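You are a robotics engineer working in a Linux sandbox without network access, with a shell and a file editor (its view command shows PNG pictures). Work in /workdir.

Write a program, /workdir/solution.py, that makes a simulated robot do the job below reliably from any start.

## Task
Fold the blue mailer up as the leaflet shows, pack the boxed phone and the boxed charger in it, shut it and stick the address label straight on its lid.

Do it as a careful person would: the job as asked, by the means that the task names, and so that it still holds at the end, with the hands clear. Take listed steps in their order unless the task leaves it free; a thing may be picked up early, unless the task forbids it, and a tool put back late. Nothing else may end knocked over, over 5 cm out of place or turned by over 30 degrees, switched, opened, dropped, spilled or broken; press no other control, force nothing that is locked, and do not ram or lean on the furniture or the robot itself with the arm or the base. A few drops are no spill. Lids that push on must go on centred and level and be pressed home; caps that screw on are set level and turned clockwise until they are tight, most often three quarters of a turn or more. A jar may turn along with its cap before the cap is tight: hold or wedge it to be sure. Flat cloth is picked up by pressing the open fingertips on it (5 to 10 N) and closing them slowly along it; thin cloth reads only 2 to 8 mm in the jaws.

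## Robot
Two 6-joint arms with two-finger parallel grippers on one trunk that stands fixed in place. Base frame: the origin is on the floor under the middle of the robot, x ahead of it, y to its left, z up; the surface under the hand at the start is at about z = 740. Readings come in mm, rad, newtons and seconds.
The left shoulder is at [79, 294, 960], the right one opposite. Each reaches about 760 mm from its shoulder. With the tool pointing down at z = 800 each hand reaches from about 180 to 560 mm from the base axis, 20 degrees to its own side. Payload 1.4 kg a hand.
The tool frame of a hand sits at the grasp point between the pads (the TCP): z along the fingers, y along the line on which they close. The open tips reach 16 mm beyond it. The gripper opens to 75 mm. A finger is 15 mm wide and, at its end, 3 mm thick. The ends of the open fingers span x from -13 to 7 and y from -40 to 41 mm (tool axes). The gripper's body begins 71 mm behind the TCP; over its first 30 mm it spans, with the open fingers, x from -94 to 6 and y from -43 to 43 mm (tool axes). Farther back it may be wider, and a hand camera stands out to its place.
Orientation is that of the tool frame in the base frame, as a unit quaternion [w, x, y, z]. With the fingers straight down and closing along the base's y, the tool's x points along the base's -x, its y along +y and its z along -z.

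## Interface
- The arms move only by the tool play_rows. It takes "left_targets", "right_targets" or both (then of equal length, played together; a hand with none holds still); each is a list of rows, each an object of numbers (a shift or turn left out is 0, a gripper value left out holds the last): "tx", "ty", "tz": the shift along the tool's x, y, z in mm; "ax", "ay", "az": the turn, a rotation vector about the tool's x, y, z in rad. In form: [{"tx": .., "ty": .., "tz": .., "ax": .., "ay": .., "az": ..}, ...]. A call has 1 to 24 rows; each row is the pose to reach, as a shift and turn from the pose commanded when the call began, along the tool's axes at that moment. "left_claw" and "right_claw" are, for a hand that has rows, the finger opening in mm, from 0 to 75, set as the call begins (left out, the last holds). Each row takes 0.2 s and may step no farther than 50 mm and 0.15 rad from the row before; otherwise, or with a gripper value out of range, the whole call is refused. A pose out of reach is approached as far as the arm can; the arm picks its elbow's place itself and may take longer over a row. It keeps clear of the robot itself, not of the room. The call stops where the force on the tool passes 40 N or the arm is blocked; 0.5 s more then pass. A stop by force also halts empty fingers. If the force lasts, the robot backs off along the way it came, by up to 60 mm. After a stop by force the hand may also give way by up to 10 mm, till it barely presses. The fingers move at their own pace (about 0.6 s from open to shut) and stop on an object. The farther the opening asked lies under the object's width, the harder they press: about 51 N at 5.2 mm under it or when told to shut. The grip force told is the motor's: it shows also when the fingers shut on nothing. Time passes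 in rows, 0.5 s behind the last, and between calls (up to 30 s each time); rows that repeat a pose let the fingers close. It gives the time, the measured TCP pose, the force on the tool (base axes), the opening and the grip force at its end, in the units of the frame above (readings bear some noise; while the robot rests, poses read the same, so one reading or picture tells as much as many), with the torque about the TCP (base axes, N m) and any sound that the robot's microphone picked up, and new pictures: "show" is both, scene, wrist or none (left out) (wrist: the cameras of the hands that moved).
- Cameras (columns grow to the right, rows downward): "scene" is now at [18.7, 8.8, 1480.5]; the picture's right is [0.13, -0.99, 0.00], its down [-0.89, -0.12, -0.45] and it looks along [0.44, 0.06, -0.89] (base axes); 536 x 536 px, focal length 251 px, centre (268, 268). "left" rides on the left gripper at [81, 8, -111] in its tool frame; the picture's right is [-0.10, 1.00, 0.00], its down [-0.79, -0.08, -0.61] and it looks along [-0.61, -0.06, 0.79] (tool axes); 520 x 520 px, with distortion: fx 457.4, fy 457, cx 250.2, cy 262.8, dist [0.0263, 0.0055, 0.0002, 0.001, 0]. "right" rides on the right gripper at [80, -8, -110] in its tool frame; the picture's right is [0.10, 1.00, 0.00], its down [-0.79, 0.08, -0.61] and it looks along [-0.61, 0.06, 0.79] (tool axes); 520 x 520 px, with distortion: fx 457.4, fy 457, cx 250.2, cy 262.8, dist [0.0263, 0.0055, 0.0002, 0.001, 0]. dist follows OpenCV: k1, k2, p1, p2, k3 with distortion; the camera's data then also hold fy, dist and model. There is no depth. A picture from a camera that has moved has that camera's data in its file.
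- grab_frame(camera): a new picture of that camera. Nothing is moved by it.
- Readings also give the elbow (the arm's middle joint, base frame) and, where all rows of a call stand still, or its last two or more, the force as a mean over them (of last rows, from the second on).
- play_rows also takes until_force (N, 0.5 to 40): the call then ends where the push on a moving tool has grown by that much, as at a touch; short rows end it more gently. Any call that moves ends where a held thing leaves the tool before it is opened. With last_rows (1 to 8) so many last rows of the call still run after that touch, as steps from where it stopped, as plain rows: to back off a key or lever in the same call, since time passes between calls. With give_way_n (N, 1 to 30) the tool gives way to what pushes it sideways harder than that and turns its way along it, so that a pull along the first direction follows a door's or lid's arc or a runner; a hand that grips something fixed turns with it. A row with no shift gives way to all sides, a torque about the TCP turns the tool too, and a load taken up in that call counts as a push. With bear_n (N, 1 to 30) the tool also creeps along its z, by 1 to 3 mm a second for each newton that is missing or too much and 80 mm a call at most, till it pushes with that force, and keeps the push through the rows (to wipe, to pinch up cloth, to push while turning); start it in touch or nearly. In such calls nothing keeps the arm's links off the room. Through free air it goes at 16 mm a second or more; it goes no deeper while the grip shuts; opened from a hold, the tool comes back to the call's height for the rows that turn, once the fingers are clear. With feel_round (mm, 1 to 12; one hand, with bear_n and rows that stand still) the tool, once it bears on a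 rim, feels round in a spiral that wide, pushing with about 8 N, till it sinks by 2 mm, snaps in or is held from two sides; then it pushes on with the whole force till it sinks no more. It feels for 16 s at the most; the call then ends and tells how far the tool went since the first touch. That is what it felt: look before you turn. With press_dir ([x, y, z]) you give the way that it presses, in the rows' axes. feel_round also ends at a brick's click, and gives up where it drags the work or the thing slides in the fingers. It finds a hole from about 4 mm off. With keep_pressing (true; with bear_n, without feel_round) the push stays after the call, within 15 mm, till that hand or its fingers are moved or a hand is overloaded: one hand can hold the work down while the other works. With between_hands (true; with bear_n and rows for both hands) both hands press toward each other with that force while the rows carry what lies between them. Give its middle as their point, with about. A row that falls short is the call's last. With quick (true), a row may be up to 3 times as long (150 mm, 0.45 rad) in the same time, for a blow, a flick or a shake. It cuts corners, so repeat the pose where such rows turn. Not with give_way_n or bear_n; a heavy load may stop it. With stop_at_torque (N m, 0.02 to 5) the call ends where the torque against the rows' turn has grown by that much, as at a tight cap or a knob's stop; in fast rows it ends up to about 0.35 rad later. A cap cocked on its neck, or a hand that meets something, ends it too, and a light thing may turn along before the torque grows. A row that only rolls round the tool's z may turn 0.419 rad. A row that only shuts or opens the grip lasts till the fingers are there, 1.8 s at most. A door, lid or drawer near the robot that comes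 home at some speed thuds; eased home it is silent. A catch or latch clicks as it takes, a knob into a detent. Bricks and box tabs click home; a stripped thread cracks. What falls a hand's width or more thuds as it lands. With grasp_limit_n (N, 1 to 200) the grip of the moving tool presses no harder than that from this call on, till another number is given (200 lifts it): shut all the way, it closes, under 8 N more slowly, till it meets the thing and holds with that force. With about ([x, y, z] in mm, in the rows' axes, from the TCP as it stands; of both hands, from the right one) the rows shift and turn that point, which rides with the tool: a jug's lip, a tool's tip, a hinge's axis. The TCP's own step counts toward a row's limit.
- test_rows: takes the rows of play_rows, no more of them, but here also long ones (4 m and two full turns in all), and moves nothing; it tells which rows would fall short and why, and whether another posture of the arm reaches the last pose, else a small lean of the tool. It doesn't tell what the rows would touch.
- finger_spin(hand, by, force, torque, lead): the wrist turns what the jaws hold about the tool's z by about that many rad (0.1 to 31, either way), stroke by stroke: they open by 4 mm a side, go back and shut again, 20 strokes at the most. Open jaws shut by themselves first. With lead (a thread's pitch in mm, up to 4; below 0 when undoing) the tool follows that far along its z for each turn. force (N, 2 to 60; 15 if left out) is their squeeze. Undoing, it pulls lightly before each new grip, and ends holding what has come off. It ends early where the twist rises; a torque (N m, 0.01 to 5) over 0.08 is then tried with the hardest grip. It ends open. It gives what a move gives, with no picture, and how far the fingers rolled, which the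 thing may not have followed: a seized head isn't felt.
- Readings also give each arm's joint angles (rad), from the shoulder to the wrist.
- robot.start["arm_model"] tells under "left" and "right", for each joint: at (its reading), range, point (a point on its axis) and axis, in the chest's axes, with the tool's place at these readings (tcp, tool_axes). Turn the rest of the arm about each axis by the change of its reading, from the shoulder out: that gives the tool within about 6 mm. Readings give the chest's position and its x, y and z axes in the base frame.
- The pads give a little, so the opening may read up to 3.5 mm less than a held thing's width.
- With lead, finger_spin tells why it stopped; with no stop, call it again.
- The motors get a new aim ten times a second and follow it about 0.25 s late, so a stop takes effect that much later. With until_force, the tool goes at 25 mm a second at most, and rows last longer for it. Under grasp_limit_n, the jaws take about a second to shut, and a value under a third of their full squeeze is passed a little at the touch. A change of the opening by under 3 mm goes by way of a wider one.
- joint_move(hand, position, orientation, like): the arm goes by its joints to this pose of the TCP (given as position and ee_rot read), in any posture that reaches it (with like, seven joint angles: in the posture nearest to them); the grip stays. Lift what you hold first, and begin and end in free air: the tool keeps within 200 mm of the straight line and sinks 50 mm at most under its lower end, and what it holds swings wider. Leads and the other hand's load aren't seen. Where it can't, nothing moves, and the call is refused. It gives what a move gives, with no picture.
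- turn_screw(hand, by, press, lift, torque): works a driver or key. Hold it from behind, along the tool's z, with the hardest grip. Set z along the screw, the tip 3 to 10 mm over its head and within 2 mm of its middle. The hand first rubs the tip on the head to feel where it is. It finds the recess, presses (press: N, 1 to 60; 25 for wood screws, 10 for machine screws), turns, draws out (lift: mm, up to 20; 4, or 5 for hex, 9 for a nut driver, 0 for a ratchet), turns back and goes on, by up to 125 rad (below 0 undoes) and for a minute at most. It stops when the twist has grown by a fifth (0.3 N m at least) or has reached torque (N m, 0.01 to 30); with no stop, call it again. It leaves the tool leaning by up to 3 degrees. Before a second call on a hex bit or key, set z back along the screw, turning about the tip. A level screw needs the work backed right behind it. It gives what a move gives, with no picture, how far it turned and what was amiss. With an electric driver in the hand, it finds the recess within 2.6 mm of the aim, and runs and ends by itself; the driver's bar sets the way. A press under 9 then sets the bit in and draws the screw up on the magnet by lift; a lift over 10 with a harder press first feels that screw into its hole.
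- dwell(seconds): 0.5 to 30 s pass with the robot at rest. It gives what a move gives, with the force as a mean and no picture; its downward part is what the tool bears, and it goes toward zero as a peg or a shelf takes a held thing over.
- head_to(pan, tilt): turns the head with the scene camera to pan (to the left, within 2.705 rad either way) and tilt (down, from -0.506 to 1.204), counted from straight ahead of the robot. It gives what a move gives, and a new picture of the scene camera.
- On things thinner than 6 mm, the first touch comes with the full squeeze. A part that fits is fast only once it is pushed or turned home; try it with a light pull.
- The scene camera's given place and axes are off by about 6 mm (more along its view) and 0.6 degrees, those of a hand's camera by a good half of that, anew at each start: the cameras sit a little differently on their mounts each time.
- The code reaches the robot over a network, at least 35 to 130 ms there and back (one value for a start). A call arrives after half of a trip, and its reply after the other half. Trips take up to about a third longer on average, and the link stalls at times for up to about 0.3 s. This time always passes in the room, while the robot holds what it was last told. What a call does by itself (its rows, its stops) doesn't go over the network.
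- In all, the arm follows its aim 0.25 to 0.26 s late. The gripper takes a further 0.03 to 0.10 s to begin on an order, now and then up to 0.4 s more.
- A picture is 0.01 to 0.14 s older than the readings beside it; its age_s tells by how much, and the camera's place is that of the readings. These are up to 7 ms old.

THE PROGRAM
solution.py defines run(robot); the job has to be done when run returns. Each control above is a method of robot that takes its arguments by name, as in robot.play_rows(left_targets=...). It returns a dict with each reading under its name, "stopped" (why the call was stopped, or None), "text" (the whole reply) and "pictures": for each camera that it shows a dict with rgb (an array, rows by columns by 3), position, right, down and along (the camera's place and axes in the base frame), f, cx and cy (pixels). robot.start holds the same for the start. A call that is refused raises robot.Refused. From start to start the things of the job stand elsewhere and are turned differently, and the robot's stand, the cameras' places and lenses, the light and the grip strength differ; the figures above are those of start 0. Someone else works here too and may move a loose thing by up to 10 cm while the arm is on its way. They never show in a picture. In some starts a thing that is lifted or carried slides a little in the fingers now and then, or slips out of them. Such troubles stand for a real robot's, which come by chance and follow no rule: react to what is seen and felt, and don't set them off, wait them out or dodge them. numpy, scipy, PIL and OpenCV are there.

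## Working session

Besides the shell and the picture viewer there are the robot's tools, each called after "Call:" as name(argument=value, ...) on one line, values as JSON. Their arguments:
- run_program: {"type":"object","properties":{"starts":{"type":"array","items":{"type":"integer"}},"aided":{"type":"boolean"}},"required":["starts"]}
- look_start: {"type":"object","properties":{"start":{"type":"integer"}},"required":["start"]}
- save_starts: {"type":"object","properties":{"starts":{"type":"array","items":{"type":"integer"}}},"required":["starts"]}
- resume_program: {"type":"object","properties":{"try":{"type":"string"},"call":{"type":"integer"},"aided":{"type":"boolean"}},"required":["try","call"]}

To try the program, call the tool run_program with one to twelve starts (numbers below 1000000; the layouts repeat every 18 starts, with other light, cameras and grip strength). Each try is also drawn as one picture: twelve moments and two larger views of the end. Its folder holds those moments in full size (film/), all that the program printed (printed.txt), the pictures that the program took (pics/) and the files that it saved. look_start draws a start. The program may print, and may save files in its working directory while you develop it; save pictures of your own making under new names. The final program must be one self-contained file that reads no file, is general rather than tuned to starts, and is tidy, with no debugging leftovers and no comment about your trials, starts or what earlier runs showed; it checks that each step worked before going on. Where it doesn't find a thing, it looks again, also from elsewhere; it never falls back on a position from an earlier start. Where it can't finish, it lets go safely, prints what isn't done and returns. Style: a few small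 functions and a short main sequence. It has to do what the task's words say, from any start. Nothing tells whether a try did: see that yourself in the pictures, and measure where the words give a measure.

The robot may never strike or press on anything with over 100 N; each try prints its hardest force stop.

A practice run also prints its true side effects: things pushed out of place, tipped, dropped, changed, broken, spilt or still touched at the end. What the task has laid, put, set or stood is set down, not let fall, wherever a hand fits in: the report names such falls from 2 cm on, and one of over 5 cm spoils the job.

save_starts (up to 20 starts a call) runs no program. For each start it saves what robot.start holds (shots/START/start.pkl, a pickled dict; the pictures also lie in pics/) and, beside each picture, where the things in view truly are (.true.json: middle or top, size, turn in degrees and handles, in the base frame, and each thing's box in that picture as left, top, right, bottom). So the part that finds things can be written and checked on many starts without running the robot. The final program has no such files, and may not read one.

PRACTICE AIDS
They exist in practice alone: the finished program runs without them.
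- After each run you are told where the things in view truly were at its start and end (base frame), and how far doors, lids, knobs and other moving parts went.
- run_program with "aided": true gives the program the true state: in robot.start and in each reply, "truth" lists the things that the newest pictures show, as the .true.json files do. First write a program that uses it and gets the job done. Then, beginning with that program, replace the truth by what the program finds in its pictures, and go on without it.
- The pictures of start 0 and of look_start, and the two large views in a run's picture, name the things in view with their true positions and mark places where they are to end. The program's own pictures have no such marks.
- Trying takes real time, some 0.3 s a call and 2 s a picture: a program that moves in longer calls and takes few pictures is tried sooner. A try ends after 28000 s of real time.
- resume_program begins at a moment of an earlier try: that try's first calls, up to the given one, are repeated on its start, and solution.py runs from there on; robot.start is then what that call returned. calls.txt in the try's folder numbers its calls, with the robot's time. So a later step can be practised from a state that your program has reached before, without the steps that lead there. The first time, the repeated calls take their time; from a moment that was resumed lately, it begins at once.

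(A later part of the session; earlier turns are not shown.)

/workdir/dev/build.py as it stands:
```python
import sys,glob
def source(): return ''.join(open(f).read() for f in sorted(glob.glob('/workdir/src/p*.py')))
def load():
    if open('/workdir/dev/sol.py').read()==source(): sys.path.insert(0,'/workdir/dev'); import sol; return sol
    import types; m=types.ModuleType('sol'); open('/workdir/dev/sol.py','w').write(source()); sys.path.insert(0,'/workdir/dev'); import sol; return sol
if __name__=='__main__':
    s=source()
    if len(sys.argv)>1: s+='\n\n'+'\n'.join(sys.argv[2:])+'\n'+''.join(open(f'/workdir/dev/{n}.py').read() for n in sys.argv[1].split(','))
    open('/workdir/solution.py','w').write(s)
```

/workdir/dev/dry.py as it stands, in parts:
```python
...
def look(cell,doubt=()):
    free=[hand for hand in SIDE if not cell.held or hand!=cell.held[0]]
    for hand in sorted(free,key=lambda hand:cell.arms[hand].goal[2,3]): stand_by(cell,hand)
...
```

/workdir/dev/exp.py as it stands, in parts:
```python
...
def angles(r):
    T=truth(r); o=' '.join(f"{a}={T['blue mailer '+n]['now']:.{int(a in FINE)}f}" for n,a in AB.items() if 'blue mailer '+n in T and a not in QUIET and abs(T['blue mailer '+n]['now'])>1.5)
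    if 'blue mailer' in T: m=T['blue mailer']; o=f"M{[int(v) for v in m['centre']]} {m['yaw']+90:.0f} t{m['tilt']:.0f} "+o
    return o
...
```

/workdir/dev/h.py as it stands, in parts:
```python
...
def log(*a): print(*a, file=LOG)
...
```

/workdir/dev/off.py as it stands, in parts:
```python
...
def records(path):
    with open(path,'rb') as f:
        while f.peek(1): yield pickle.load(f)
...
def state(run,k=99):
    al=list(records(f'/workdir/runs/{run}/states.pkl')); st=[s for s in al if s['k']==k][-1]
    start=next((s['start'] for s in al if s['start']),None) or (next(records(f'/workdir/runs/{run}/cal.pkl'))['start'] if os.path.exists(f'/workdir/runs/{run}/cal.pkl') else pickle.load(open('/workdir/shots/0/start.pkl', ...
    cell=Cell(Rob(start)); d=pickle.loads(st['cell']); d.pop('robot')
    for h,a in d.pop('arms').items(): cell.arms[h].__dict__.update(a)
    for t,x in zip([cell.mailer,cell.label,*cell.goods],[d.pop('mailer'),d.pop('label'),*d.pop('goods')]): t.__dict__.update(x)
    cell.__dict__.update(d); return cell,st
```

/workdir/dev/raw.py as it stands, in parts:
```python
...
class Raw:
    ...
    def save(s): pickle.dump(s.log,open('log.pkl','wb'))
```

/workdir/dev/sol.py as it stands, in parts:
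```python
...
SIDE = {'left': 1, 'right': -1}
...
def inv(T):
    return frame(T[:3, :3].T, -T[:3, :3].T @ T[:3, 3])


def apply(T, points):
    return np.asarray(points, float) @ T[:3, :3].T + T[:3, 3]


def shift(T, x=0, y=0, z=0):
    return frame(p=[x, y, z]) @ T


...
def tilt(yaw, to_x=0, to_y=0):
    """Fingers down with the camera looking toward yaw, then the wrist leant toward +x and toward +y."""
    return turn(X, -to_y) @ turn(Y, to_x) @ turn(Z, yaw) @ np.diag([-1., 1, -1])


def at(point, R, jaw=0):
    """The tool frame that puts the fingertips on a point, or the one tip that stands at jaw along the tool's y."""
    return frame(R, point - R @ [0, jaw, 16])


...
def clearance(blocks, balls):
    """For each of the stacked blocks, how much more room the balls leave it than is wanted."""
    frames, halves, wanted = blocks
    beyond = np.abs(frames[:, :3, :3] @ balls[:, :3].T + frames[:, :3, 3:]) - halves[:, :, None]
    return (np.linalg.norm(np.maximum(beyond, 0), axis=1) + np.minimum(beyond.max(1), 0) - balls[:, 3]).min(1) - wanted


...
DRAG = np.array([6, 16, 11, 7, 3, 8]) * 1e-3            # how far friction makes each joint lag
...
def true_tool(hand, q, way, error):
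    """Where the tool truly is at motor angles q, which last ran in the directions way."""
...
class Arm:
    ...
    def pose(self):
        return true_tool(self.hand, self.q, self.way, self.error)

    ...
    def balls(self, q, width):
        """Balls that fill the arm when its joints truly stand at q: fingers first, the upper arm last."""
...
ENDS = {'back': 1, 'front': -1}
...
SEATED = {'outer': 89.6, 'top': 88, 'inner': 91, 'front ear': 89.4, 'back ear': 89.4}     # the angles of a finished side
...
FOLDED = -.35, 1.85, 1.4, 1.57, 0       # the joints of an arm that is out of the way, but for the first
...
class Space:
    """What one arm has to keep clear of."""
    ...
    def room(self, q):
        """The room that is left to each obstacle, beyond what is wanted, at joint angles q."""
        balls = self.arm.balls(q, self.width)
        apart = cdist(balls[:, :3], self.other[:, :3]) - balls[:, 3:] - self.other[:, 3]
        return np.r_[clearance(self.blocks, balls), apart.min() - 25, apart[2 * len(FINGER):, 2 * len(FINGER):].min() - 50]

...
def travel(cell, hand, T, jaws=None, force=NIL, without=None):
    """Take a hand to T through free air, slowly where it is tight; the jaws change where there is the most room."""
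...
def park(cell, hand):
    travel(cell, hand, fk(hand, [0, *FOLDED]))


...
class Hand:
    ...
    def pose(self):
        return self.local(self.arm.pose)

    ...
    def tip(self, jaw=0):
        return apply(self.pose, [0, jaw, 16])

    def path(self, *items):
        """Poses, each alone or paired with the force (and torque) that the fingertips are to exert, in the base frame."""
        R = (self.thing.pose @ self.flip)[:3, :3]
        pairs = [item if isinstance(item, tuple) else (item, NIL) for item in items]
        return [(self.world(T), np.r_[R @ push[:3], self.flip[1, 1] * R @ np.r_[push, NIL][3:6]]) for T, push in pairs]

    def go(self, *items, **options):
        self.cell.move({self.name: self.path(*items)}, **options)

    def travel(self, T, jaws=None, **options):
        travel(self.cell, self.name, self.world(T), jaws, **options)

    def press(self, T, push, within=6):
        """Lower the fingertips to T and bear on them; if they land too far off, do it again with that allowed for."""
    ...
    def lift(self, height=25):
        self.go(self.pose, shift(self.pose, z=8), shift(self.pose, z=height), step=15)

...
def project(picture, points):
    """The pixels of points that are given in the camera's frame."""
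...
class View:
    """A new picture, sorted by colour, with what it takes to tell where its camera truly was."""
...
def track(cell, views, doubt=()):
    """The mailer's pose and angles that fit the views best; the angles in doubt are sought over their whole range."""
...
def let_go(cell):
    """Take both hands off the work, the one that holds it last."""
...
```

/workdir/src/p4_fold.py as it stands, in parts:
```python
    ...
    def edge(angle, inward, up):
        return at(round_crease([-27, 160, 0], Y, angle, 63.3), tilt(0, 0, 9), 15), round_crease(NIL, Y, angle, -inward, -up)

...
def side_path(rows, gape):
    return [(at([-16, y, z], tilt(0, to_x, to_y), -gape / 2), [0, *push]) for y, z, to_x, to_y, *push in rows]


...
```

```bash
cd /workdir; for s in 096_start70 096_start69 096_start67 096_start66 098_start{72,73,75,76,78,80,81,83,86,88,89}; do echo -n "$s: "; grep -E 'raise_back/press:' runs/$s/log.txt | tail -1 | sed -E 's/ +/ /g' | cut -c1-140;  grep -E 'fold_back:' runs/$s/log.txt | head -2 | sed -E 's/ +/ /g' | cut -c1-140; done; grep -n "eased\|B=38" runs/098_start88/log.txt | sed -n '1,60p' | grep travel | cut -c1-170
```

```text
096_start70: 274 raise_back/press:540 r [ -0.3 -206.1 -3.1] e[-12.4 -4.1 -6.1] w65 g0 r15 | M[371 -26 -2.0] F=13 B=36
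281 step/fold_back:1199 l [212.4 45.5 78.7] e[-0.7 -0.1 0.1] w0 g41 r7 | M[371 -27 -3.0] t1 F=13 B=38
283 step/fold_back:1200 l [-3. 29.6 91. ] e[-13.6 6.2 -10.9] w0 g41 r5 | M[321 -28 11.0] F=13 B=92 Lid=4
096_start69: 096_start67: 183 raise_back/press:540 r [ -1.7 -209.5 2. ] e[-3.7 -4.5 -1. ] w66 g0 r20 | M[372 35 -1.0] F=13 B=38
190 step/fold_back:1199 l [208.7 44.8 77.9] e[-2.3 -0.6 -5. ] w0 g42 r6 | M[372 35 -1.0] F=13 B=39
192 step/fold_back:1200 l [-6.2 27.9 95.4] e[-16.9 4.6 -6.6] w0 g41 r6 | M[371 35 -1.0] F=13 B=120 Lid=6
096_start66: 186 raise_back/press:540 r [ -2.4 -208.5 2.9] e[-4.4 -3.5 -0.1] w66 g0 r19 | M[366 36 -2.0] B=38 F=14
193 step/fold_back:1199 l [211.7 46. 75.5] e[-1.9 0.4 -2.2] w0 g42 r11 | M[366 36 -2.0] t1 B=38 F=14
195 step/fold_back:1200 l [-2.1 27.8 95.8] e[-12.7 4.5 -6.2] w0 g42 r4 | M[366 36 -2.0] B=118 F=14 Lid=6
098_start72: 144 raise_back/press:541 r [ -1.9 -207.3 1.7] e[-3.9 -2.3 -1.3] w66 g0 r24 | M[386 28 2.0] F=18 B=38
151 step/fold_back:1218 l [214.4 45.6 81.4] e[1.4 0. 2.5] w0 g38 r2 | M[387 28 2.0] t1 F=18 B=38
153 step/fold_back:1219 l [-2.2 27.8 95.5] e[-12.9 4.5 -6.4] w0 g37 r4 | M[386 28 2.0] F=18 B=118 Lid=6
098_start73: 191 raise_back/press:541 r [ 1.5 -206.6 3.7] e[-6.3 -5.4 0.7] w66 g0 r25 | M[366 61 -1.0] F=12 B=38
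198 step/fold_back:1218 l [211.2 46.5 76.4] e[-1.6 0.9 -2.9] w0 g38 r9 | M[366 61 -1.0] t1 F=12 B=37
200 step/fold_back:1219 l [-5.1 26.7 97.5] e[-15.7 3.4 -4.4] w0 g39 r4 | M[366 61 -1.0] F=12 B=118 Lid=6
098_start75: 213 raise_back/press:541 r [ -1.9 -206.4 2. ] e[-6.7 -4.7 -1. ] w66 g0 r23 | M[346 -2 -1.0] F=17 B=37
220 step/fold_back:1218 l [210.8 43.6 75.6] e[-1.5 -1.9 -4.5] w0 g37 r7 | M[346 -2 -1.0] t1 F=17 B=38
222 step/fold_back:1219 l [-6.3 26.8 92.4] e[-17. 3.4 -9.5] w0 g37 r4 | M[346 -2 -0.5] F=17 B=121 Lid=6
098_start76: 190 raise_back/press:541 r [ -2.4 -205.3 1.4] e[-9.6 -1.3 -1.6] w66 g0 r24 | M[373 18 2.0] F=21 B=38
197 step/fold_back:1218 l [209.1 46.2 82.4] e[-2.1 0.7 0.1] w0 g41 r7 | M[374 18 2.0] t2 F=21 ro=2 B=38
199 step/fold_back:1219 l [-6.9 27.3 96.8] e[-17.6 3.9 -5.1] w0 g41 r6 | M[373 18 2.0] F=21 B=120 Lid=6
098_start78: 172 raise_back/press:541 r [ -2.6 -207.1 2.4] e[-7.6 -5.6 -0.6] w66 g0 r22 | M[350 59 -2.0] F=16 B=37
180 step/fold_back:1218 l [212. 47. 80.2] e[-0.7 1.4 0.7] w0 g42 r11 | M[350 59 -2.0] t1 F=16 B=38
182 step/fold_back:1219 l [-5. 27.9 97.1] e[-15.7 4.5 -4.8] w0 g42 r3 | M[350 59 -2.0] F=16 B=118 Lid=6
098_start80: 213 raise_back/press:541 r [ -2.2 -209.2 1. ] e[-4.2 -4.2 -2. ] w66 g0 r22 | M[392 28 -2.0] F=21 B=38
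279 step/fold_back:1218 l [210.3 47.3 76.3] e[-1.9 1.8 -4.2] w0 g38 r7 | M[375 24 0.0] t1 F=21 B=37
281 step/fold_back:1219 l [-5.3 27.6 95.3] e[-16. 4.3 -6.7] w0 g38 r5 | M[375 24 -0.2] F=21 B=119 Lid=6
098_start81: 208 raise_back/press:541 r [ -0.2 -209.2 2.7] e[-2.2 -4.2 -0.3] w66 g0 r28 | M[354 -21 -1.0] F=12 B=38
215 step/fold_back:1218 l [211.6 46. 81.7] e[-0.9 0.5 1.8] w0 g46 r9 | M[354 -21 -1.0] t1 F=12 B=38
217 step/fold_back:1219 l [-2.3 27.6 94.4] e[-12.9 4.3 -7.5] w0 g46 r5 | M[354 -21 -1.0] F=12 B=119 Lid=6
098_start83: 213 raise_back/press:541 r [ -2. -207.4 1.1] e[-9. -4.8 -1.9] w66 g0 r21 | M[376 35 0.0] F=15 B=38
221 step/fold_back:1218 l [210.5 46.2 74.9] e[-1.7 0.7 -5.6] w0 g40 r7 | M[376 35 0.0] t1 F=15 B=38
223 step/fold_back:1219 l [-4.3 27.9 96.2] e[-14.9 4.6 -5.7] w0 g40 r4 | M[376 35 0.0] F=15 B=118 Lid=6
098_start86: 214 raise_back/press:541 r [ -3.8 -206.3 0.8] e[-9. -4.1 -2.2] w66 g0 r20 | M[370 15 2.0] F=17 B=37
221 step/fold_back:1218 l [211.9 44.2 71.7] e[-1.7 -1.4 -6. ] w0 g41 r10 | M[370 15 2.0] t1 F=17 B=38
223 step/fold_back:1219 l [-4. 25.7 92.8] e[-14.7 2.3 -9.1] w0 g41 r4 | M[369 15 2.0] F=17 B=119 Lid=6
098_start88: 215 raise_back/press:541 r [ 2.8 -205.5 -1.9] e[-8.8 -2.5 -4.9] w66 g0 r15 | M[371 -23 -4.0] B=36 F=13
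222 step/fold_back:1218 l [211.1 47.7 85.9] e[0.3 2.3 2.7] w0 g42 r14 | M[371 -23 -5.0] t2 B=38 F=13 ro=2
224 step/fold_back:1219 l [-1.4 28.3 94.3] e[-12. 5. -7.6] w0 g42 r3 | M[322 -24 7.0] B=91 F=13 Lid=5
098_start89: 210 raise_back/press:541 r [ -2.8 -208.5 2.9] e[-4.8 -3.5 -0.1] w66 g0 r24 | M[375 33 -3.0] F=14 B=38
217 step/fold_back:1218 l [218.4 44. 77.7] e[ 4.4 -1.7 0.9] w0 g37 r11 | M[375 33 -3.0] t1 F=14 B=37
219 step/fold_back:1219 l [ 4.1 23.1 92.8] e[-6.5 -0.2 -9.1] w0 g37 r5 | M[375 33 -3.0] F=14 B=117 Lid=6
147:203 travel/travel:480            r [   0.3 -188.1   32.3] e[-0.9 -2.   0.1] w75 g0 r6 | M[374 -20 -4.0] B=38 F=13
148:204 travel/travel:481            r [   3.1 -207.6   32.4] e[ 1.1 -2.6 -0.6] w66 g0 r5 | M[374 -20 -4.0] B=38 F=13
157:216 stand_by/travel:480          l [174.8 137.5 148.6] e[0.6 2.5 0.2] w0 g43 r12 | M[370 -23 -4.0] B=38 F=13
158:217 stand_by/travel:481          l [ 13.5 192.3 234.4] e[-0.9 -0.7  1.1] w75 g0 r4 | M[371 -23 -4.6] B=38 F=13
161:221 travel/travel:481            l [209.8 105.9  85.5] e[-1.  -1.5  2.3] w0 g42 r2 | M[371 -23 -5.0] B=38 F=13
```

```bash
cd /workdir/dev; cat > /tmp/a.py <<'E'
import sys; sys.path.insert(0,'/workdir/dev')
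from off import *
np.set_printoptions(precision=2,suppress=True,linewidth=220)
for run,N in (('098_start88',(206,207,215,267)),('096_start70',(274,)),('098_start81',(208,)),('098_start86',(214,)),('098_start73',(191,))):
    cell,st=state(run,2)
    for n,hand,c,gq,q,aq,way,w,kw,F in records(f'/workdir/runs/{run}/servo.pkl'):
        if n in N and hand=='right':
            M=inv(cell.mailer.pose); T=M@true_tool(hand,q,way,cell.arms[hand].error); G=M@true_tool(hand,gq,way,cell.arms[hand].error)
            print(run,n,'q',q,'aim-q',aq-q,'F',np.array(F),'\n   tips',apply(T,[[0,33,16],[0,-33,16]]).round().tolist(),'goal',apply(G,[[0,33,16],[0,-33,16]]).round().tolist(),'z',T[:3,2],G[:3,2])
    print('   goods',[g.pose[:2,3] for g in cell.goods], cell.arms['right'].error[:6])
E
python3 /tmp/a.py; ls ../runs/098_start88/pics | sed -n '1,200p' | tr '\n' ' '
```

```text
098_start88 206 q [ 0.1   0.4   2.29  0.25  1.03 -1.47] aim-q [ 0.   -0.02 -0.   -0.01 -0.01  0.01] F [-0.8 -0.1 -0.1] 
   tips [[-14.0, -195.0, 9.0], [52.0, -191.0, 10.0]] goal [[-18.0, -196.0, 8.0], [48.0, -191.0, 8.0]] z [-0.03  0.5  -0.86] [-0.04  0.5  -0.87]
098_start88 207 q [ 0.11  0.42  2.31  0.24  1.04 -1.46] aim-q [0.01 0.06 0.06 0.12 0.1  0.03] F [ 7.7  1.4 13.6] 
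   tips [[-23.0, -197.0, -0.0], [42.0, -193.0, -2.0]] goal [[-17.0, -195.0, 3.0], [49.0, -191.0, 3.0]] z [-0.05  0.49 -0.87] [-0.03  0.5  -0.87]
098_start88 215 q [ 0.12  0.45  2.27  0.25  1.05 -1.45] aim-q [0.   0.06 0.05 0.12 0.09 0.01] F [ 4.6  0.4 14.1] 
   tips [[-16.0, -195.0, -1.0], [50.0, -191.0, -3.0]] goal [[-8.0, -192.0, 3.0], [58.0, -188.0, 3.0]] z [-0.06  0.48 -0.88] [-0.03  0.5  -0.87]
098_start88 267 q [ 0.09  0.46  2.25  0.29  1.05 -1.51] aim-q [0.   0.07 0.05 0.11 0.1  0.03] F [ 2.8  0.7 15.7] 
   tips [[-14.0, -203.0, -1.0], [52.0, -197.0, -3.0]] goal [[-5.0, -200.0, 3.0], [61.0, -194.0, 3.0]] z [-0.07  0.48 -0.87] [-0.05  0.5  -0.87]
   goods [array([ 322.76, -377.4 ]), array([ 532.48, -284.76])] [0.01 0.01 0.   0.12 0.01 0.04]
096_start70 274 q [ 0.1   0.49  2.2   0.34  1.05 -1.51] aim-q [0.   0.06 0.06 0.09 0.09 0.01] F [ 3.9  1.2 14.2] 
   tips [[-14.0, -197.0, -1.0], [51.0, -193.0, -5.0]] goal [[-2.0, -192.0, 3.0], [63.0, -187.0, 3.0]] z [-0.08  0.47 -0.88] [-0.04  0.5  -0.87]
   goods [array([ 310.27, -381.09]), array([ 521.79, -290.88])] [0.01 0.   0.   0.12 0.01 0.04]
098_start81 208 q [ 0.07  0.55  2.12  0.56  1.06 -1.47] aim-q [ 0.    0.09  0.06 -0.04  0.12  0.  ] F [ 2.1 -1.4 28.1] 
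   tips [[-27.0, -205.0, 3.0], [39.0, -202.0, 3.0]] goal [[-25.0, -201.0, 3.0], [41.0, -198.0, 3.0]] z [-0.03  0.48 -0.88] [-0.02  0.5  -0.87]
   goods [array([ 264.68, -360.29]), array([ 442.69, -324.16])] [ 0.    0.   -0.01 -0.09  0.01 -0.06]
098_start86 214 q [ 0.2   0.51  2.17  0.34  1.05 -1.4 ] aim-q [0.01 0.09 0.06 0.09 0.11 0.02] F [ 2.1  1.3 20.1] 
   tips [[-34.0, -199.0, 2.0], [32.0, -197.0, 0.0]] goal [[-25.0, -195.0, 3.0], [41.0, -193.0, 3.0]] z [-0.04  0.48 -0.88] [-0.01  0.5  -0.87]
   goods [array([ 405.32, -313.22]), array([ 525.2 , -286.23])] [-0.    0.    0.01  0.07  0.01 -0.01]
098_start73 191 q [ 0.33  0.56  2.1   0.36  1.07 -1.25] aim-q [0.01 0.11 0.06 0.08 0.11 0.02] F [ 0.8 -1.1 25. ] 
   tips [[-29.0, -202.0, 4.0], [37.0, -201.0, 3.0]] goal [[-23.0, -197.0, 3.0], [43.0, -195.0, 3.0]] z [-0.03  0.48 -0.88] [-0.02  0.5  -0.87]
   goods [array([ 365.57, -305.74]), array([ 502.41, -190.16])] [ 0.   -0.   -0.   -0.02  0.02  0.05]
000_left.json 000_left.png 000_right.json 000_right.png 000_scene.json 000_scene.png 006_scene.json 006_scene.png 011_left.json 011_left.png 013_left.json 013_left.png 016_left.json 016_left.png 019_left.json 019_left.png 021_left.json 021_left.png 024_left.json 024_left.png 026_left.json 026_left.png 029_left.json 029_left.png 031_left.json 031_left.png 034_left.json 034_left.png 038_right.json 038_right.png 040_right.json 040_right.png 043_right.json 043_right.png 045_right.json 045_right.png 048_right.json 048_right.png 050_right.json 050_right.png 053_right.json 053_right.png 055_right.json 055_right.png 058_right.json 058_right.png 060_right.json 060_right.png 065_scene.json 065_scene.png 071_scene.json 071_scene.png 072_left.json 072_left.png 073_right.json 073_right.png 074_scene.json 074_scene.png 075_left.json 075_left.png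 076_right.json 076_right.png 082_scene.json 082_scene.png 097_scene.json 097_scene.png 098_left.json 098_left.png 099_right.json 099_right.png 105_scene.json 105_scene.png 119_scene.json 119_scene.png 120_left.json 120_left.png 121_right.json 121_right.png 127_scene.json 127_scene.png 132_scene.json 132_scene.png 133_left.json 133_left.png 136_scene.json 136_scene.png 137_right.json 137_right.png 151_scene.json 151_scene.png 152_left.json 152_left.png 153_right.json 153_right.png 155_scene.json 155_scene.png 156_left.json 156_left.png 159_scene.json 159_scene.png 160_right.json 160_right.png 173_scene.json 173_scene.png 174_left.json 174_left.png 175_right.json 175_right.png 178_scene.json 178_scene.png 179_left.json 179_left.png 193_scene.json 193_scene.png 194_left.json 194_left.png 195_right.json 195_right.png 198_scene.json 198_scene.png 199_left.json 199_left.png 211_scene.json 211_scene.png 212_left.json 212_left.png 213_right.json 213_right.png 216_scene.json 216_scene.png 217_right.json 217_right.png 247_scene.json 247_scene.png 248_left.json 248_left.png 265_scene.json 265_scene.png 266_left.json 266_left.png 272_scene.json 272_scene.png 273_left.json 273_left.png 276_scene.json 276_scene.png 277_right.json 277_right.png 289_scene.json 289_scene.png 290_left.json 290_left.png 291_right.json 291_right.png 293_scene.json 293_scene.png 294_right.json 294_right.png 317_scene.json 317_scene.png 318_left.json 318_left.png 335_scene.json 335_scene.png 336_left.json 336_left.png 353_scene.json 353_scene.png 354_left.json 354_left.png 
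```

```bash
cd /workdir; python3 -c "
from PIL import Image
import glob
a=Image.open('runs/098_start88/pics/247_scene.png').crop((200,170,420,350)).resize((770,630),Image.LANCZOS)
b=Image.open('runs/098_start88/pics/265_scene.png').crop((200,170,420,350)).resize((770,630),Image.LANCZOS)
im=Image.new('RGB',(1540,630)); im.paste(a,(0,0)); im.paste(b,(770,0)); im.save('v/a.png')"; ls runs/098_start88/film; cat runs/098_start88/printed.txt | head
```

```text
00_0s.png
01_48s.png
02_96s.png
03_140s.png
04_178s.png
05_237s.png
06_299s.png
07_389s.png
08_441s.png
09_486s.png
10_565s.png
11_622s.png
fold the back wall FAILED Trouble('it does not work') 325 M[377 -19 1.0] lbe=-3 B=67 F=8 Lid=-18 rbe=-4
```

View /workdir/v/a.png

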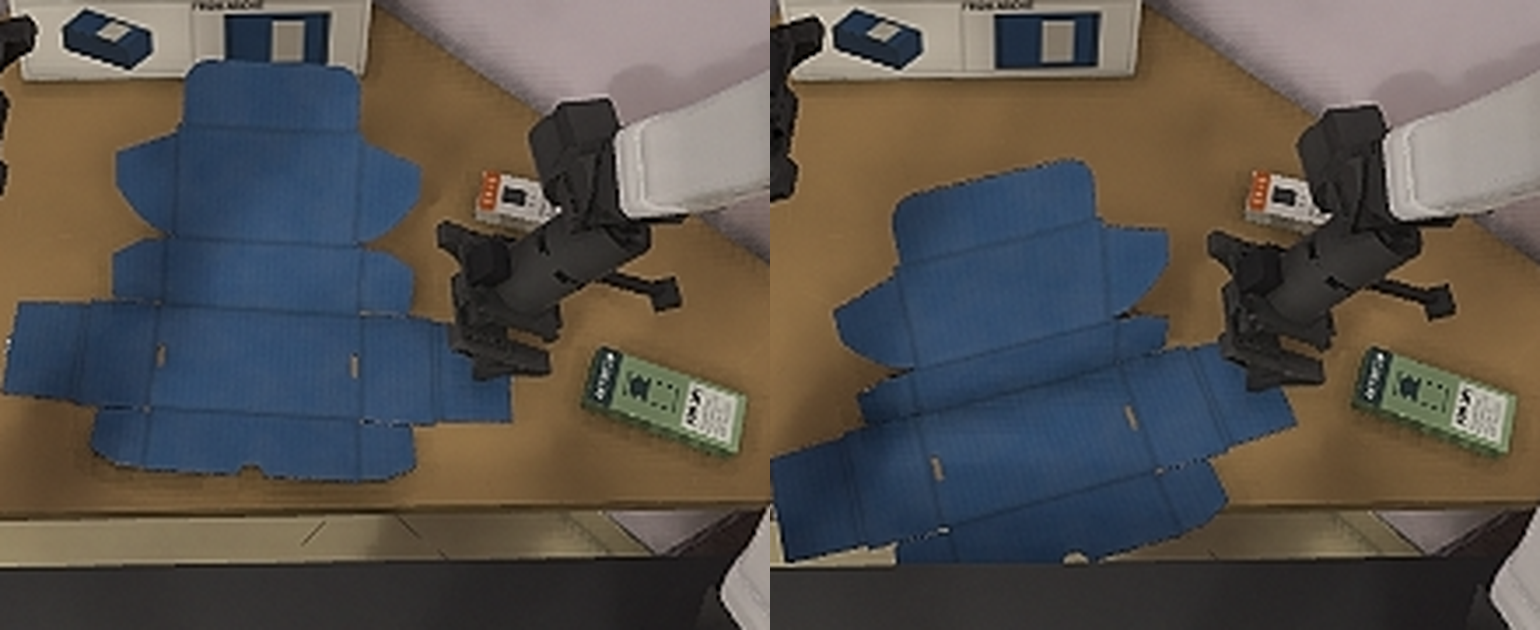

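```bash
cd /workdir/dev; cat > ovl.py <<'E'
"""ovl.py RUN CALL x0 y0 x1 y1: arms' balls over the scene picture of a look"""
from off import *
import cv2
run,n=sys.argv[1],int(sys.argv[2]); box=list(map(int,sys.argv[3:7])); cell,st=state(run,0)
for d in records(f'/workdir/runs/{run}/looks.pkl'):
    if d['n']==n:
        v=d['views'][0]; pic=v['picture']; k=900//(box[2]-box[0])
        im=cv2.resize(np.ascontiguousarray(pic['rgb'][box[1]:box[3],box[0]:box[2],::-1]),None,fx=k,fy=k,interpolation=cv2.INTER_CUBIC)
        im=(255*(im/255.)**.55).astype(np.uint8); raw=im.copy()
        for h,b in d['arms'].items():
            for i,(u,w) in enumerate(project(pic,apply(inv(v['camera']),b[:,:3]))):
                cv2.circle(im,(int((u+.5-box[0])*k),int((w+.5-box[1])*k)),6 if i in (0,10) else 3,(0,0,255) if i<20 else (0,255,255),-1)
        cv2.imwrite('/workdir/v/a.png',np.hstack([raw,im]))
E
python3 ovl.py 098_start88 219 305 200 410 300
```

```text
(no output)
```

View /workdir/v/a.png

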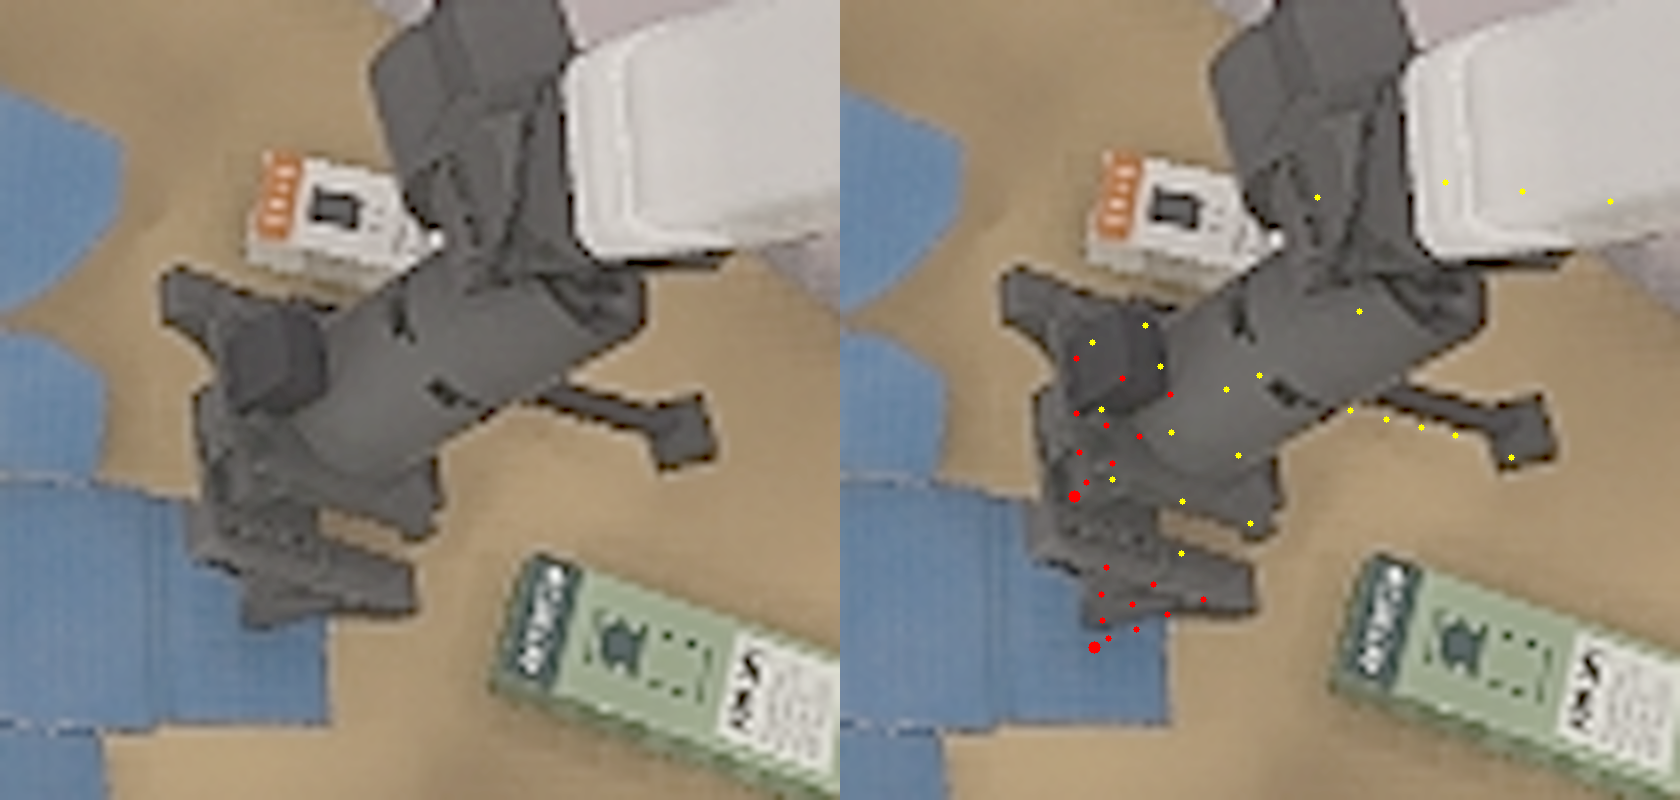

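```bash
cd /workdir/dev; grep -E "TRACK|raise_back/press" ../runs/098_start83/log.txt | awk '$1>=205 && $1<=219' | cut -c1-120; grep -E "TRACK|raise_back/press" ../runs/098_start72/log.txt | awk '$1>=140 && $1<=150'| cut -c1-120; python3 ovl.py 098_start83 217 290 200 395 300; cp ../v/a.png ../v/b.png;  python3 ovl.py 098_start72 148 290 200 395 300; python3 -c "
import cv2,numpy as np
a=cv2.imread('../v/a.png'); b=cv2.imread('../v/b.png'); cv2.imwrite('../v/a.png',cv2.resize(np.hstack([a[:,840:],b[:,840:]]),None,fx=.7,fy=.7))"
```

```text
208 raise_back/press:540         r [   1.8 -205.8    7.8] e[-0.2 -0.8 -1.2] w66 g0 r4 | M[377 35 0.0] F=15 B=38
209 raise_back/press:541         r [  -5.2 -208.3    2. ] e[-7.2 -3.3 -1. ] w66 g0 r24 | M[377 35 0.0] F=15 B=38
210 raise_back/press:545         r [   2.  -205.3   15.9] e[-0.  -0.3  0.9] w66 g0 r3 | M[377 35 0.0] F=15 B=38
212 raise_back/press:540         r [   4.4 -203.9    7.1] e[-2.6 -1.2 -1.9] w66 g0 r7 | M[376 35 0.0] F=15 B=38
213 raise_back/press:541         r [  -2.  -207.4    1.1] e[-9.  -4.8 -1.9] w66 g0 r21 | M[376 35 0.0] F=15 B=38
218   TRACK ['s', 'l'] err [2.7 -2.6 0.2] rt:3/-0 F:13/15 B:38/38 (0.9s)
143 raise_back/press:540         r [   2.3 -204.1    8.4] e[ 0.3  0.9 -0.6] w66 g0 r4 | M[386 28 2.0] F=18 B=38
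144 raise_back/press:541         r [  -1.9 -207.3    1.7] e[-3.9 -2.3 -1.3] w66 g0 r24 | M[386 28 2.0] F=18 B=38
148   TRACK ['s', 'l'] err [-0.8 -1.6 -0.3] ro:-3/-0 F:16/18 B:38/38 (1.0s)
```

View /workdir/v/a.png

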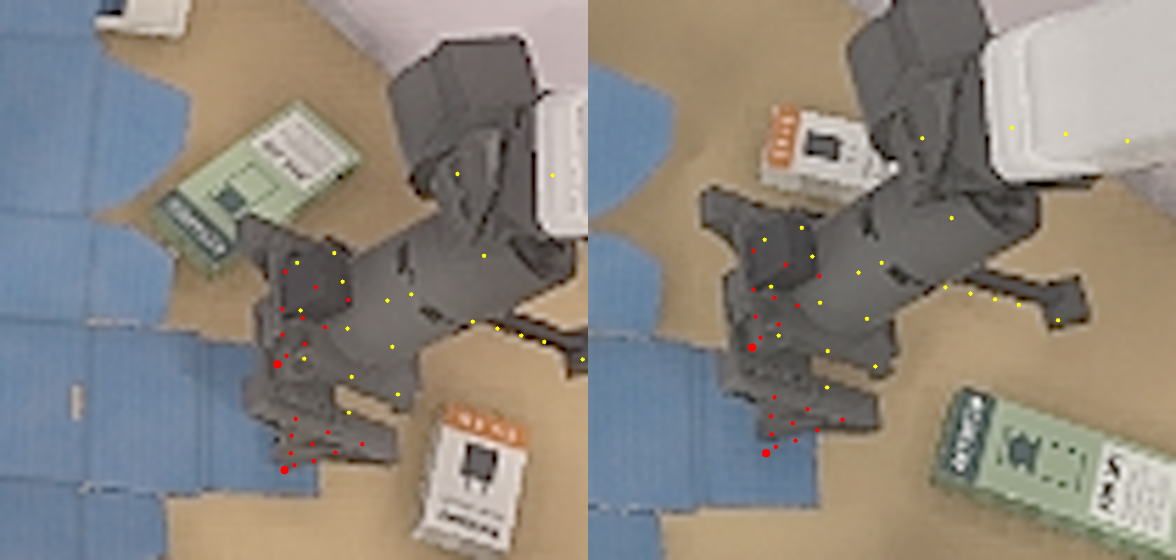

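```bash
cd /workdir; grep -n "^def approach" -A16 src/p3_see.py; grep -n "^def look" -A32 src/p3_see.py;  grep -n "^def stand_by" -A16 src/p3_see.py; cat dev/build.py
```

```text
382:def approach(hand, T, jaws):
383-    """Go to a pose near the mailer, and make sure that it is still there."""
384-    hand.travel(T, jaws)
385-    if not hand.cell.held and has_moved(hand.cell, hand.name):
386-        raise Trouble('the mailer has moved')
387-
388-
389-# ---------------------------------------------------------------- calibration
390-
391-def calibration_poses(cell, hand, count=10):
392-    """Poses of a hand over the working place, as unlike as can be, from which its camera sees much of the flat blank."""
393-    start, s, chance = cell.robot.start, SIDE[hand], np.random.default_rng(0)
394-    mount, space = inv(read_tool(start, hand)) @ camera_frame(start['pictures'][hand]), Space(cell, hand, 75)
395-    outline, good = apply(cell.mailer.pose, EDGE_POINT[EDGE_CREASE == 0][::2]), []
396-    for yaw, to_x, to_y, x, y, z in chance.uniform([-100, -30, -15, -100, -100, 70], [100, 20, 45, 100, 200, 190], (700, 6)):
397-        T = at(apply(cell.place, [x, y * s, z]), tilt(yaw * s, to_x, to_y * s))
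398-        u, v = project(start['pictures'][hand], apply(inv(T @ mount), outline)).T
357:def look(cell, doubt=()):
358-    """Find the mailer and its angles anew, with the head's camera and those of the free hands, and whatever else has been handled."""
359-    free = [hand for hand in SIDE if not cell.held or hand != cell.held[0]]
360-    for hand in sorted(free, key=lambda hand: cell.arms[hand].goal[2, 3]):
361-        stand_by(cell, hand)
362-    cell.mailer.pose, cell.angles = track(cell, [View(cell, name) for name in ['scene', *free]], doubt)
363-    unsure = [thing for thing in (*cell.goods, cell.label) if not thing.sure]
364-    if unsure and not cell.held:
365-        for hand in SIDE:
366-            park(cell, hand)
367-        with suppress(Trouble):
368-            seek(cell, find_loose)
369-        for thing in unsure:
370-            seek_closely(cell, thing)
371-
372-
373-def has_moved(cell, hand):
374-    """Whether somebody has moved the mailer while a hand was on its way; if so, its new pose is noted."""
375-    pose = track(cell, [View(cell, 'scene'), View(cell, hand)])[0]
376-    moved = gap(pose, cell.mailer.pose) @ [1, 100] > 10
377-    if moved:
378-        cell.mailer.pose = pose
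379-    return moved
380-
381-
382-def approach(hand, T, jaws):
383-    """Go to a pose near the mailer, and make sure that it is still there."""
384-    hand.travel(T, jaws)
385-    if not hand.cell.held and has_moved(hand.cell, hand.name):
386-        raise Trouble('the mailer has moved')
387-
388-
389-# ---------------------------------------------------------------- calibration
346:def stand_by(cell, hand):
347-    """Take a hand to where its camera sees the mailer from the side, out of the other hand's way."""
348-    s, target, space = SIDE[hand], cell.mailer.pose[:3, 3] + [15, 0, 45], Space(cell, hand, 75)
349-    options = sorted(((yaw, to_x, to_y, far) for yaw in (-95, -80, -65, -45, -20, 10) for to_x in (0, -15, -30) for to_y in (22, 10, -5)
350-                      for far in (420, 360, 300)), key=lambda option: np.abs(np.subtract(option, (-95, 0, 22, 420))) @ [1, 1, 2, 1])
351-    poses = (aim_camera(hand, target, tilt(yaw * s, to_x, to_y * s), far) for yaw, to_x, to_y, far in options)
352-    T = next((T for T in poses if space.ease([T]) > 8), cell.arms[hand].goal)
353-    if gap(T, cell.arms[hand].goal)[0] > 15 or cell.arms[hand].width < 70:
354-        travel(cell, hand, T, 75)
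355-
356-
357-def look(cell, doubt=()):
358-    """Find the mailer and its angles anew, with the head's camera and those of the free hands, and whatever else has been handled."""
359-    free = [hand for hand in SIDE if not cell.held or hand != cell.held[0]]
360-    for hand in sorted(free, key=lambda hand: cell.arms[hand].goal[2, 3]):
361-        stand_by(cell, hand)
362-    cell.mailer.pose, cell.angles = track(cell, [View(cell, name) for name in ['scene', *free]], doubt)
import sys,glob
def source(): return ''.join(open(f).read() for f in sorted(glob.glob('/workdir/src/p*.py')))
def load():
    if open('/workdir/dev/sol.py').read()==source(): sys.path.insert(0,'/workdir/dev'); import sol; return sol
    import types; m=types.ModuleType('sol'); open('/workdir/dev/sol.py','w').write(source()); sys.path.insert(0,'/workdir/dev'); import sol; return sol
if __name__=='__main__':
    s=source()
    if len(sys.argv)>1: s+='\n\n'+'\n'.join(sys.argv[2:])+'\n'+''.join(open(f'/workdir/dev/{n}.py').read() for n in sys.argv[1].split(','))
    open('/workdir/solution.py','w').write(s)
```

```bash
cd /workdir; cat > /tmp/e.py <<'E'
import sys; sys.path.insert(0,'/workdir/dev'); from sub import sub
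sub(4,"(at([2, -205, 3], tilt(90, 0, -30)), 66,","(at([0, -205, 3], tilt(90, 0, -30)), 66,")
sub(4,"""        holder.press(T, push)
        cell.held = holder.name, spot""","""        holder.press(T, push, within=6 + jaws / 10)
        cell.held = holder.name, spot""")
sub(4,"""    holder.travel(shift(T, z=height), jaws)
    holder.press(T, push)
""","""    holder.travel(shift(T, z=height), jaws)
    cell.mailer.pose = track(cell, [View(cell, 'scene'), View(cell, 'right')], ENDS)[0]
    holder.press(T, push, within=13)
""")
sub(4,"""    T = edge(0, 0, 0)[0]
    for push in (9.5, 11, 8.5, 12):""","""    def swung():
        _, y, z = hand.tip(15) - crease
        return np.degrees(np.arctan2(z, y)), np.hypot(y, z)

    T = edge(0, 0, 0)[0]
    for push in (9.5, 10.5, 8.5, 11.5):""")
sub(4,"""        hand.go(edge(6, push, 1), edge(16, push, 1.8), edge(28, push, 2.3), edge(40, push - 1, 2), edge(52, push - 2, 1.7), step=5)
        lifted = np.linalg.norm(hand.tip(15)[1:] - [160, 0]) > 54
""","""        crease = hand.tip(15) - [0, 63.3, 1.5]
        hand.go(edge(6, push, 1), edge(16, push, 1.8), edge(28, min(push, 9.5), 2.3), edge(42, 8.3, 2), step=5)
        for angle in range(46, 72, 4):
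            if swung()[0] < 45.5:
                hand.go(edge(angle, 7.5, 1.9), step=5)
        lifted = swung()[1] > 55
""")
sub(4,"""        for jaws in (7.6, 8.3):
            if hand.arm.grip > 22:
                hand.go(T, jaws=jaws, hold=2)
""","")
sub(2,"""        return np.r_[clearance(self.blocks, balls), apart.min() - 25,""","""        shoulder = np.linalg.norm(balls[:-12, :3] - [60, 300 * SIDE[self.hand], 940], axis=1).min() - 105
        return np.r_[clearance(self.blocks, balls), shoulder, apart.min() - 25,""")
sub(6,"""            travel(cell, hand, T, 75)
            views.append(View(cell, hand))
""","""            with suppress(Trouble):
                travel(cell, hand, T, 75)
                views.append(View(cell, hand))
""")
sub(6,"""def recover(cell, doubt):""","""def withdraw(cell):
    \"\"\"Fold both arms up, as far as that goes.\"\"\"
    for hand in sorted(SIDE, key=lambda hand: -cell.arms[hand].pose[2, 3]):
        with suppress(Trouble):
            park(cell, hand)
    cell.held = None


def recover(cell, doubt):""")
sub(6,"""        for hand in sorted(SIDE, key=lambda hand: -cell.arms[hand].pose[2, 3]):
            with suppress(Trouble):
                park(cell, hand)
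        cell.held = None
    raise""","""        withdraw(cell)
    raise""")
sub(6,"""            return look(cell)
        let_go(cell)
""","""            return look(cell)
        withdraw(cell)
""")
E
python3 /tmp/e.py; cat > dev/x_seat.py <<'E'

START = int(os.getcwd().split('start')[-1].split('_')[0]) if 'start' in os.getcwd() else 0
_bend_top = bend_top
def bend_top(hand):
    if START not in DEGRADE: return _bend_top(hand)
    hand.go(*side_path(((100, 100, -25, 20, -1, 0), (84, 100, -25, 20, -2, 0), (70, 92, -25, 20, -2, -2), (62, 75, -25, 20, -1, -3), (62, 62, -25, 18, 0, -3)), 40), step=8)
def seat_wall(hand, side):
    cell, T = hand.cell, at([-29, 90, 30], tilt(0, -11))
    cell.heard = ''
    for _ in range(3):
        hand.go(shift(T, z=-9), jaws=22, step=4)
        hand.go((shift(T, z=-5), 3 * Z), jaws=10.5, step=4, hold=3)
        if not 12.5 < hand.arm.width < 20:
            break
    for jaws, grip, out, down in ((10.5, 200, 8, 18), (10.5, 200, 12, 22), (11.5, 200, 16, 23), (0, 7.5, 12, 24), (9.7, 200, 14, 24), (0, 7.5, 16, 24), (0, 12, 12, 24), (0, 17, 12, 24), (0, 17, 6, 26), (0, 7.5, 6, 26)):
        if 'click' in cell.heard: break
        P = shift(T, z=-4)
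        hand.go(P, jaws=15, hold=2)
        hand.go(P, jaws=jaws, grip=grip, hold=6)
        drag = np.array([4, out, -down, 24 * out, 0, 0])
        log('   DRAG', jaws, grip, out, down)
        hand.go((P, drag * [0, 1, 0, 1, 0, 0]), step=3)
        hand.go((P, drag), (shift(P, z=-4), drag), step=3, hold=2)
        hand.go(hand.pose)
    hand.go(hand.pose, jaws=max(22, min(hand.arm.width + 10, 75)), hold=1)
    hand.go(shift(T, -8, 0, 48), step=25)
    if 'click' in cell.heard:
        cell.seated.add(side)
        cell.angles.update({(name, side): angle for name, angle in SEATED.items()})
        hand.go(at([-14, 90, 80], tilt(0, -20)), jaws=0, step=15)
        hand.press(at([-14, 90, 68], tilt(0, -20)), -22 * Z)
        hand.lift()
E
cd dev; python3 -c "
from off import *
c,st=state('098_start88',0)
for q in ([0,*FOLDED],[-1.2,*FOLDED],[.3,-.71,2.69,.42,1.16,-.08]): print(Space(c,'left',75).room(np.array(q))[-3])
"; (python3 dry.py 15 | tail -4 &  python3 dry.py 16 | tail -4; wait); grep -h -B1 -A1 "force" ../runs/098_start*/log.txt | grep -v '^--' | grep -A1 '^   !' | grep -v '^--\|^   !' | awk '{print $2}' | sort | uniq -c
```

```text
104.92530603315032
104.92530603315032
-21.941002608033315
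start 16 [413.6  55.2] 36 -> [377.  -19.2] corner [1008.6   35.2] front 229 leaflet 704
prepared 59 683 4s
start 15 [294.4  96.8] 37 -> [307.4  40. ] corner [899.4  76.8] front 189 leaflet 589
prepared 63 680 4s
      1 fold_side/seat_wall:1359
      5 fold_side/seat_wall:1365
      4 fold_side/seat_wall:1371
      1 fold_side/start_side:1280
      1 slide_mailer/together:1068
      1 step/fold_ear:1248
      2 step/pry_front:1119
      2 step/pry_front:1124
      2 stick_label/lay_label:1650
      1 stick_label/take_label:1630
      1 stoppedTraceback (most recent call last):
  File "/workdir/dev/dry.py", line 61, in <module>
    action()
    ~~~~~~^^
  File "/workdir/dev/sol.py", line 1164, in raise_back
    cell.mailer.pose = track(cell, [View(cell, 'scene'), View(cell, 'right')], ENDS)[0]
                       ~~~~~^^^^^^^^^^^^^^^^^^^^^^^^^^^^^^^^^^^^^^^^^^^^^^^^^^^^^^^^
  File "/workdir/dev/sol.py", line 902, in track
    starts = [cell.mailer.pose, match_mailer(views[0], cell.angles, cell.mailer.pose, 120, range(-40, 41, 4))[0]]
                                ~~~~~~~~~~~~^^^^^^^^^^^^^^^^^^^^^^^^^^^^^^^^^^^^^^^^^^^^^^^^^^^^^^^^^^^^^^^^^
  File "/workdir/dev/sol.py", line 762, in match_mailer
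    return view.match(view.card - view.table, panel_solids(angles), guess, reach, turns, 4)
           ^^^^^^^^^^
AttributeError: 'V' object has no attribute 'match'
Traceback (most recent call last):
  File "/workdir/dev/dry.py", line 61, in <module>
    action()
    ~~~~~~^^
  File "/workdir/dev/sol.py", line 1164, in raise_back
    cell.mailer.pose = track(cell, [View(cell, 'scene'), View(cell, 'right')], ENDS)[0]
                       ~~~~~^^^^^^^^^^^^^^^^^^^^^^^^^^^^^^^^^^^^^^^^^^^^^^^^^^^^^^^^
  File "/workdir/dev/sol.py", line 902, in track
    starts = [cell.mailer.pose, match_mailer(views[0], cell.angles, cell.mailer.pose, 120, range(-40, 41, 4))[0]]
                                ~~~~~~~~~~~~^^^^^^^^^^^^^^^^^^^^^^^^^^^^^^^^^^^^^^^^^^^^^^^^^^^^^^^^^^^^^^^^^
  File "/workdir/dev/sol.py", line 762, in match_mailer
    return view.match(view.card - view.table, panel_solids(angles), guess, reach, turns, 4)
           ^^^^^^^^^^
AttributeError: 'V' object has no attribute 'match'
```

```bash
cd /workdir/dev; grep -n "S\.\w* *=" dry.py | cut -c1-140; sed -i 's/^\(S\.has_moved *=\)/S.track=lambda cell,views,doubt=():(cell.mailer.pose,cell.angles)\n\1/' dry.py; grep -c "S.track" dry.py; grep -h -A1 '^   !.*force' ../runs/098_start*/log.txt | grep -B1 'pry_front\|label:\|fold_ear\|together' | grep -v '^--' | sed -E 's/ +/ /g' | cut -c1-150
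```

```text
44:S.has_moved=lambda *a:False; S.look=look; S.calibrate=lambda c,v:None; S.approach=lambda h,T,j:h.travel(T,j); S.find_closely=lambda *a:0
49:    r=Fake(k); c=r.cell=Cell(r); t=time.time(); BAD.clear(); S.View=View
50:    scene=seek(c,find_all); c.place=working_place(c); print('start',k,c.mailer.pose[:2,3],round(heading(c.mailer.pose)),'->',c.place[:2,3
1
 ! 175 ['stopped in row 1 (left hand): the force on the tool passed its limit at 40 N (the readings are from after the stop); the commanded pose is no
176 step/pry_front:1124 l [-74.2 43.7 20.4] e[ 4.1 -0.6 0.8] w53 g0 r4 | M[387 30 1.6] F=25 rbe=-12 lbe=-12 B=64
 ! 267 ['stopped in row 9 (right hand): the force on the tool passed its limit at 40 N (the readings are from after the stop); the commanded pose is n
268 step/fold_ear:1248 r [-63. -65.7 10.7] e[-14.2 -6.4 -13.1] w0 g38 r5 | M[390 30 1.2] rfe=48 lfe=90 F=86 rbe=-8 lbe=-8 B=64
 ! 136 ['stopped in row 4 (left hand): the force on the tool passed its limit at 40 N (the readings are from after the stop); the commanded pose is no
137 step/pry_front:1119 l [-89.7 45.6 0.8] e[-7.2 0.6 -0.2] w59 g6 r19 | M[347 -4 2.2] 
 ! 720 ['stopped in row 1 (left hand): the force on the tool passed its limit at 40 N (the readings are from after the stop); the commanded pose is no
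721 stick_label/lay_label:1650 l [-32.6 -19.4 65.3] e[-2.7 1.6 0.3] w30 g1 r12 | M[380 21 -18.3] F=82 rfe=90 lfe=89 rt=82 ro=90 ri=97 lo=90 rbe=90 lt=
 ! 778 ['stopped in row 2 (left hand): the force on the tool passed its limit at 40 N (the readings are from after the stop); the commanded pose is no
779 stick_label/lay_label:1650 l [-32.8 -20.4 60.1] e[-8.9 0.6 -4.4] w18 g0 r10 | M[374 34 -0.6] lfe=90 rfe=90 lo=90 lt=87 li=93 F=83 lbe=90 ro=90 rt=
 ! 159 ['stopped in row 5 (left hand): the force on the tool passed its limit at 40 N (the readings are from after the stop); the commanded pose is no
160 step/pry_front:1119 l [-88.1 44.5 1.2] e[-6.4 -0.5 0.2] w58 g0 r20 | M[371 20 2.8] t8 F=8
 ! 328 ['stopped in row 3 (right hand): the force on the tool passed its limit at 40 N (the readings are from after the stop); the commanded pose is n
329 slide_mailer/together:1068 l [ 1.9 224.9 -0.3] e[ 1.9 -1.1 -0.3] w0 g41 r4 | M[387 5 -9.0] rfe=-11 rbe=-9 F=84 B=66 lfe=17 lbe=-9
 ! 759 ['stopped in row 2 (left hand): the force on the tool passed its limit at 40 N (the readings are from after the stop); the commanded pose is no
760 stick_label/take_label:1630 l [-17.6 346.8 85. ] e[7.7 1.7 7. ] w0 g50 r6 | M[374 13 3.6] ri=94 rt=86 ro=90 rfe=89 rbe=90 F=84 rw=89 B=91 Lid=91 l
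 ! 182 ['stopped in row 2 (left hand): the force on the tool passed its limit at 40 N (the readings are from after the stop); the commanded pose is no
183 step/pry_front:1124 l [-72.7 41.4 20.2] e[ 4.4 -1.7 0.5] w53 g0 r7 | M[374 39 -0.6] F=22
```

```bash
cd /workdir/dev; (python3 dry.py 15 | tail -4 &  python3 dry.py 16 | tail -4; wait) | cut -c1-200; cd ..; python3 dev/build.py h,x_seat "TRUTH=0" "TRIES=4" "DEGRADE=(90,91,92,95,97,100)"
```

```text
   take_label:1633 l label:-9
   take_label:1634 l label:-23 feeder:-10
   take_label:1635 l label:-23
   take_label:1637 l label:-22
   take_label:1633 l label:-12
   take_label:1634 l feeder:-15 label:-25
   take_label:1635 l feeder:-10 label:-24
   take_label:1637 l label:-21 feeder:-9
```

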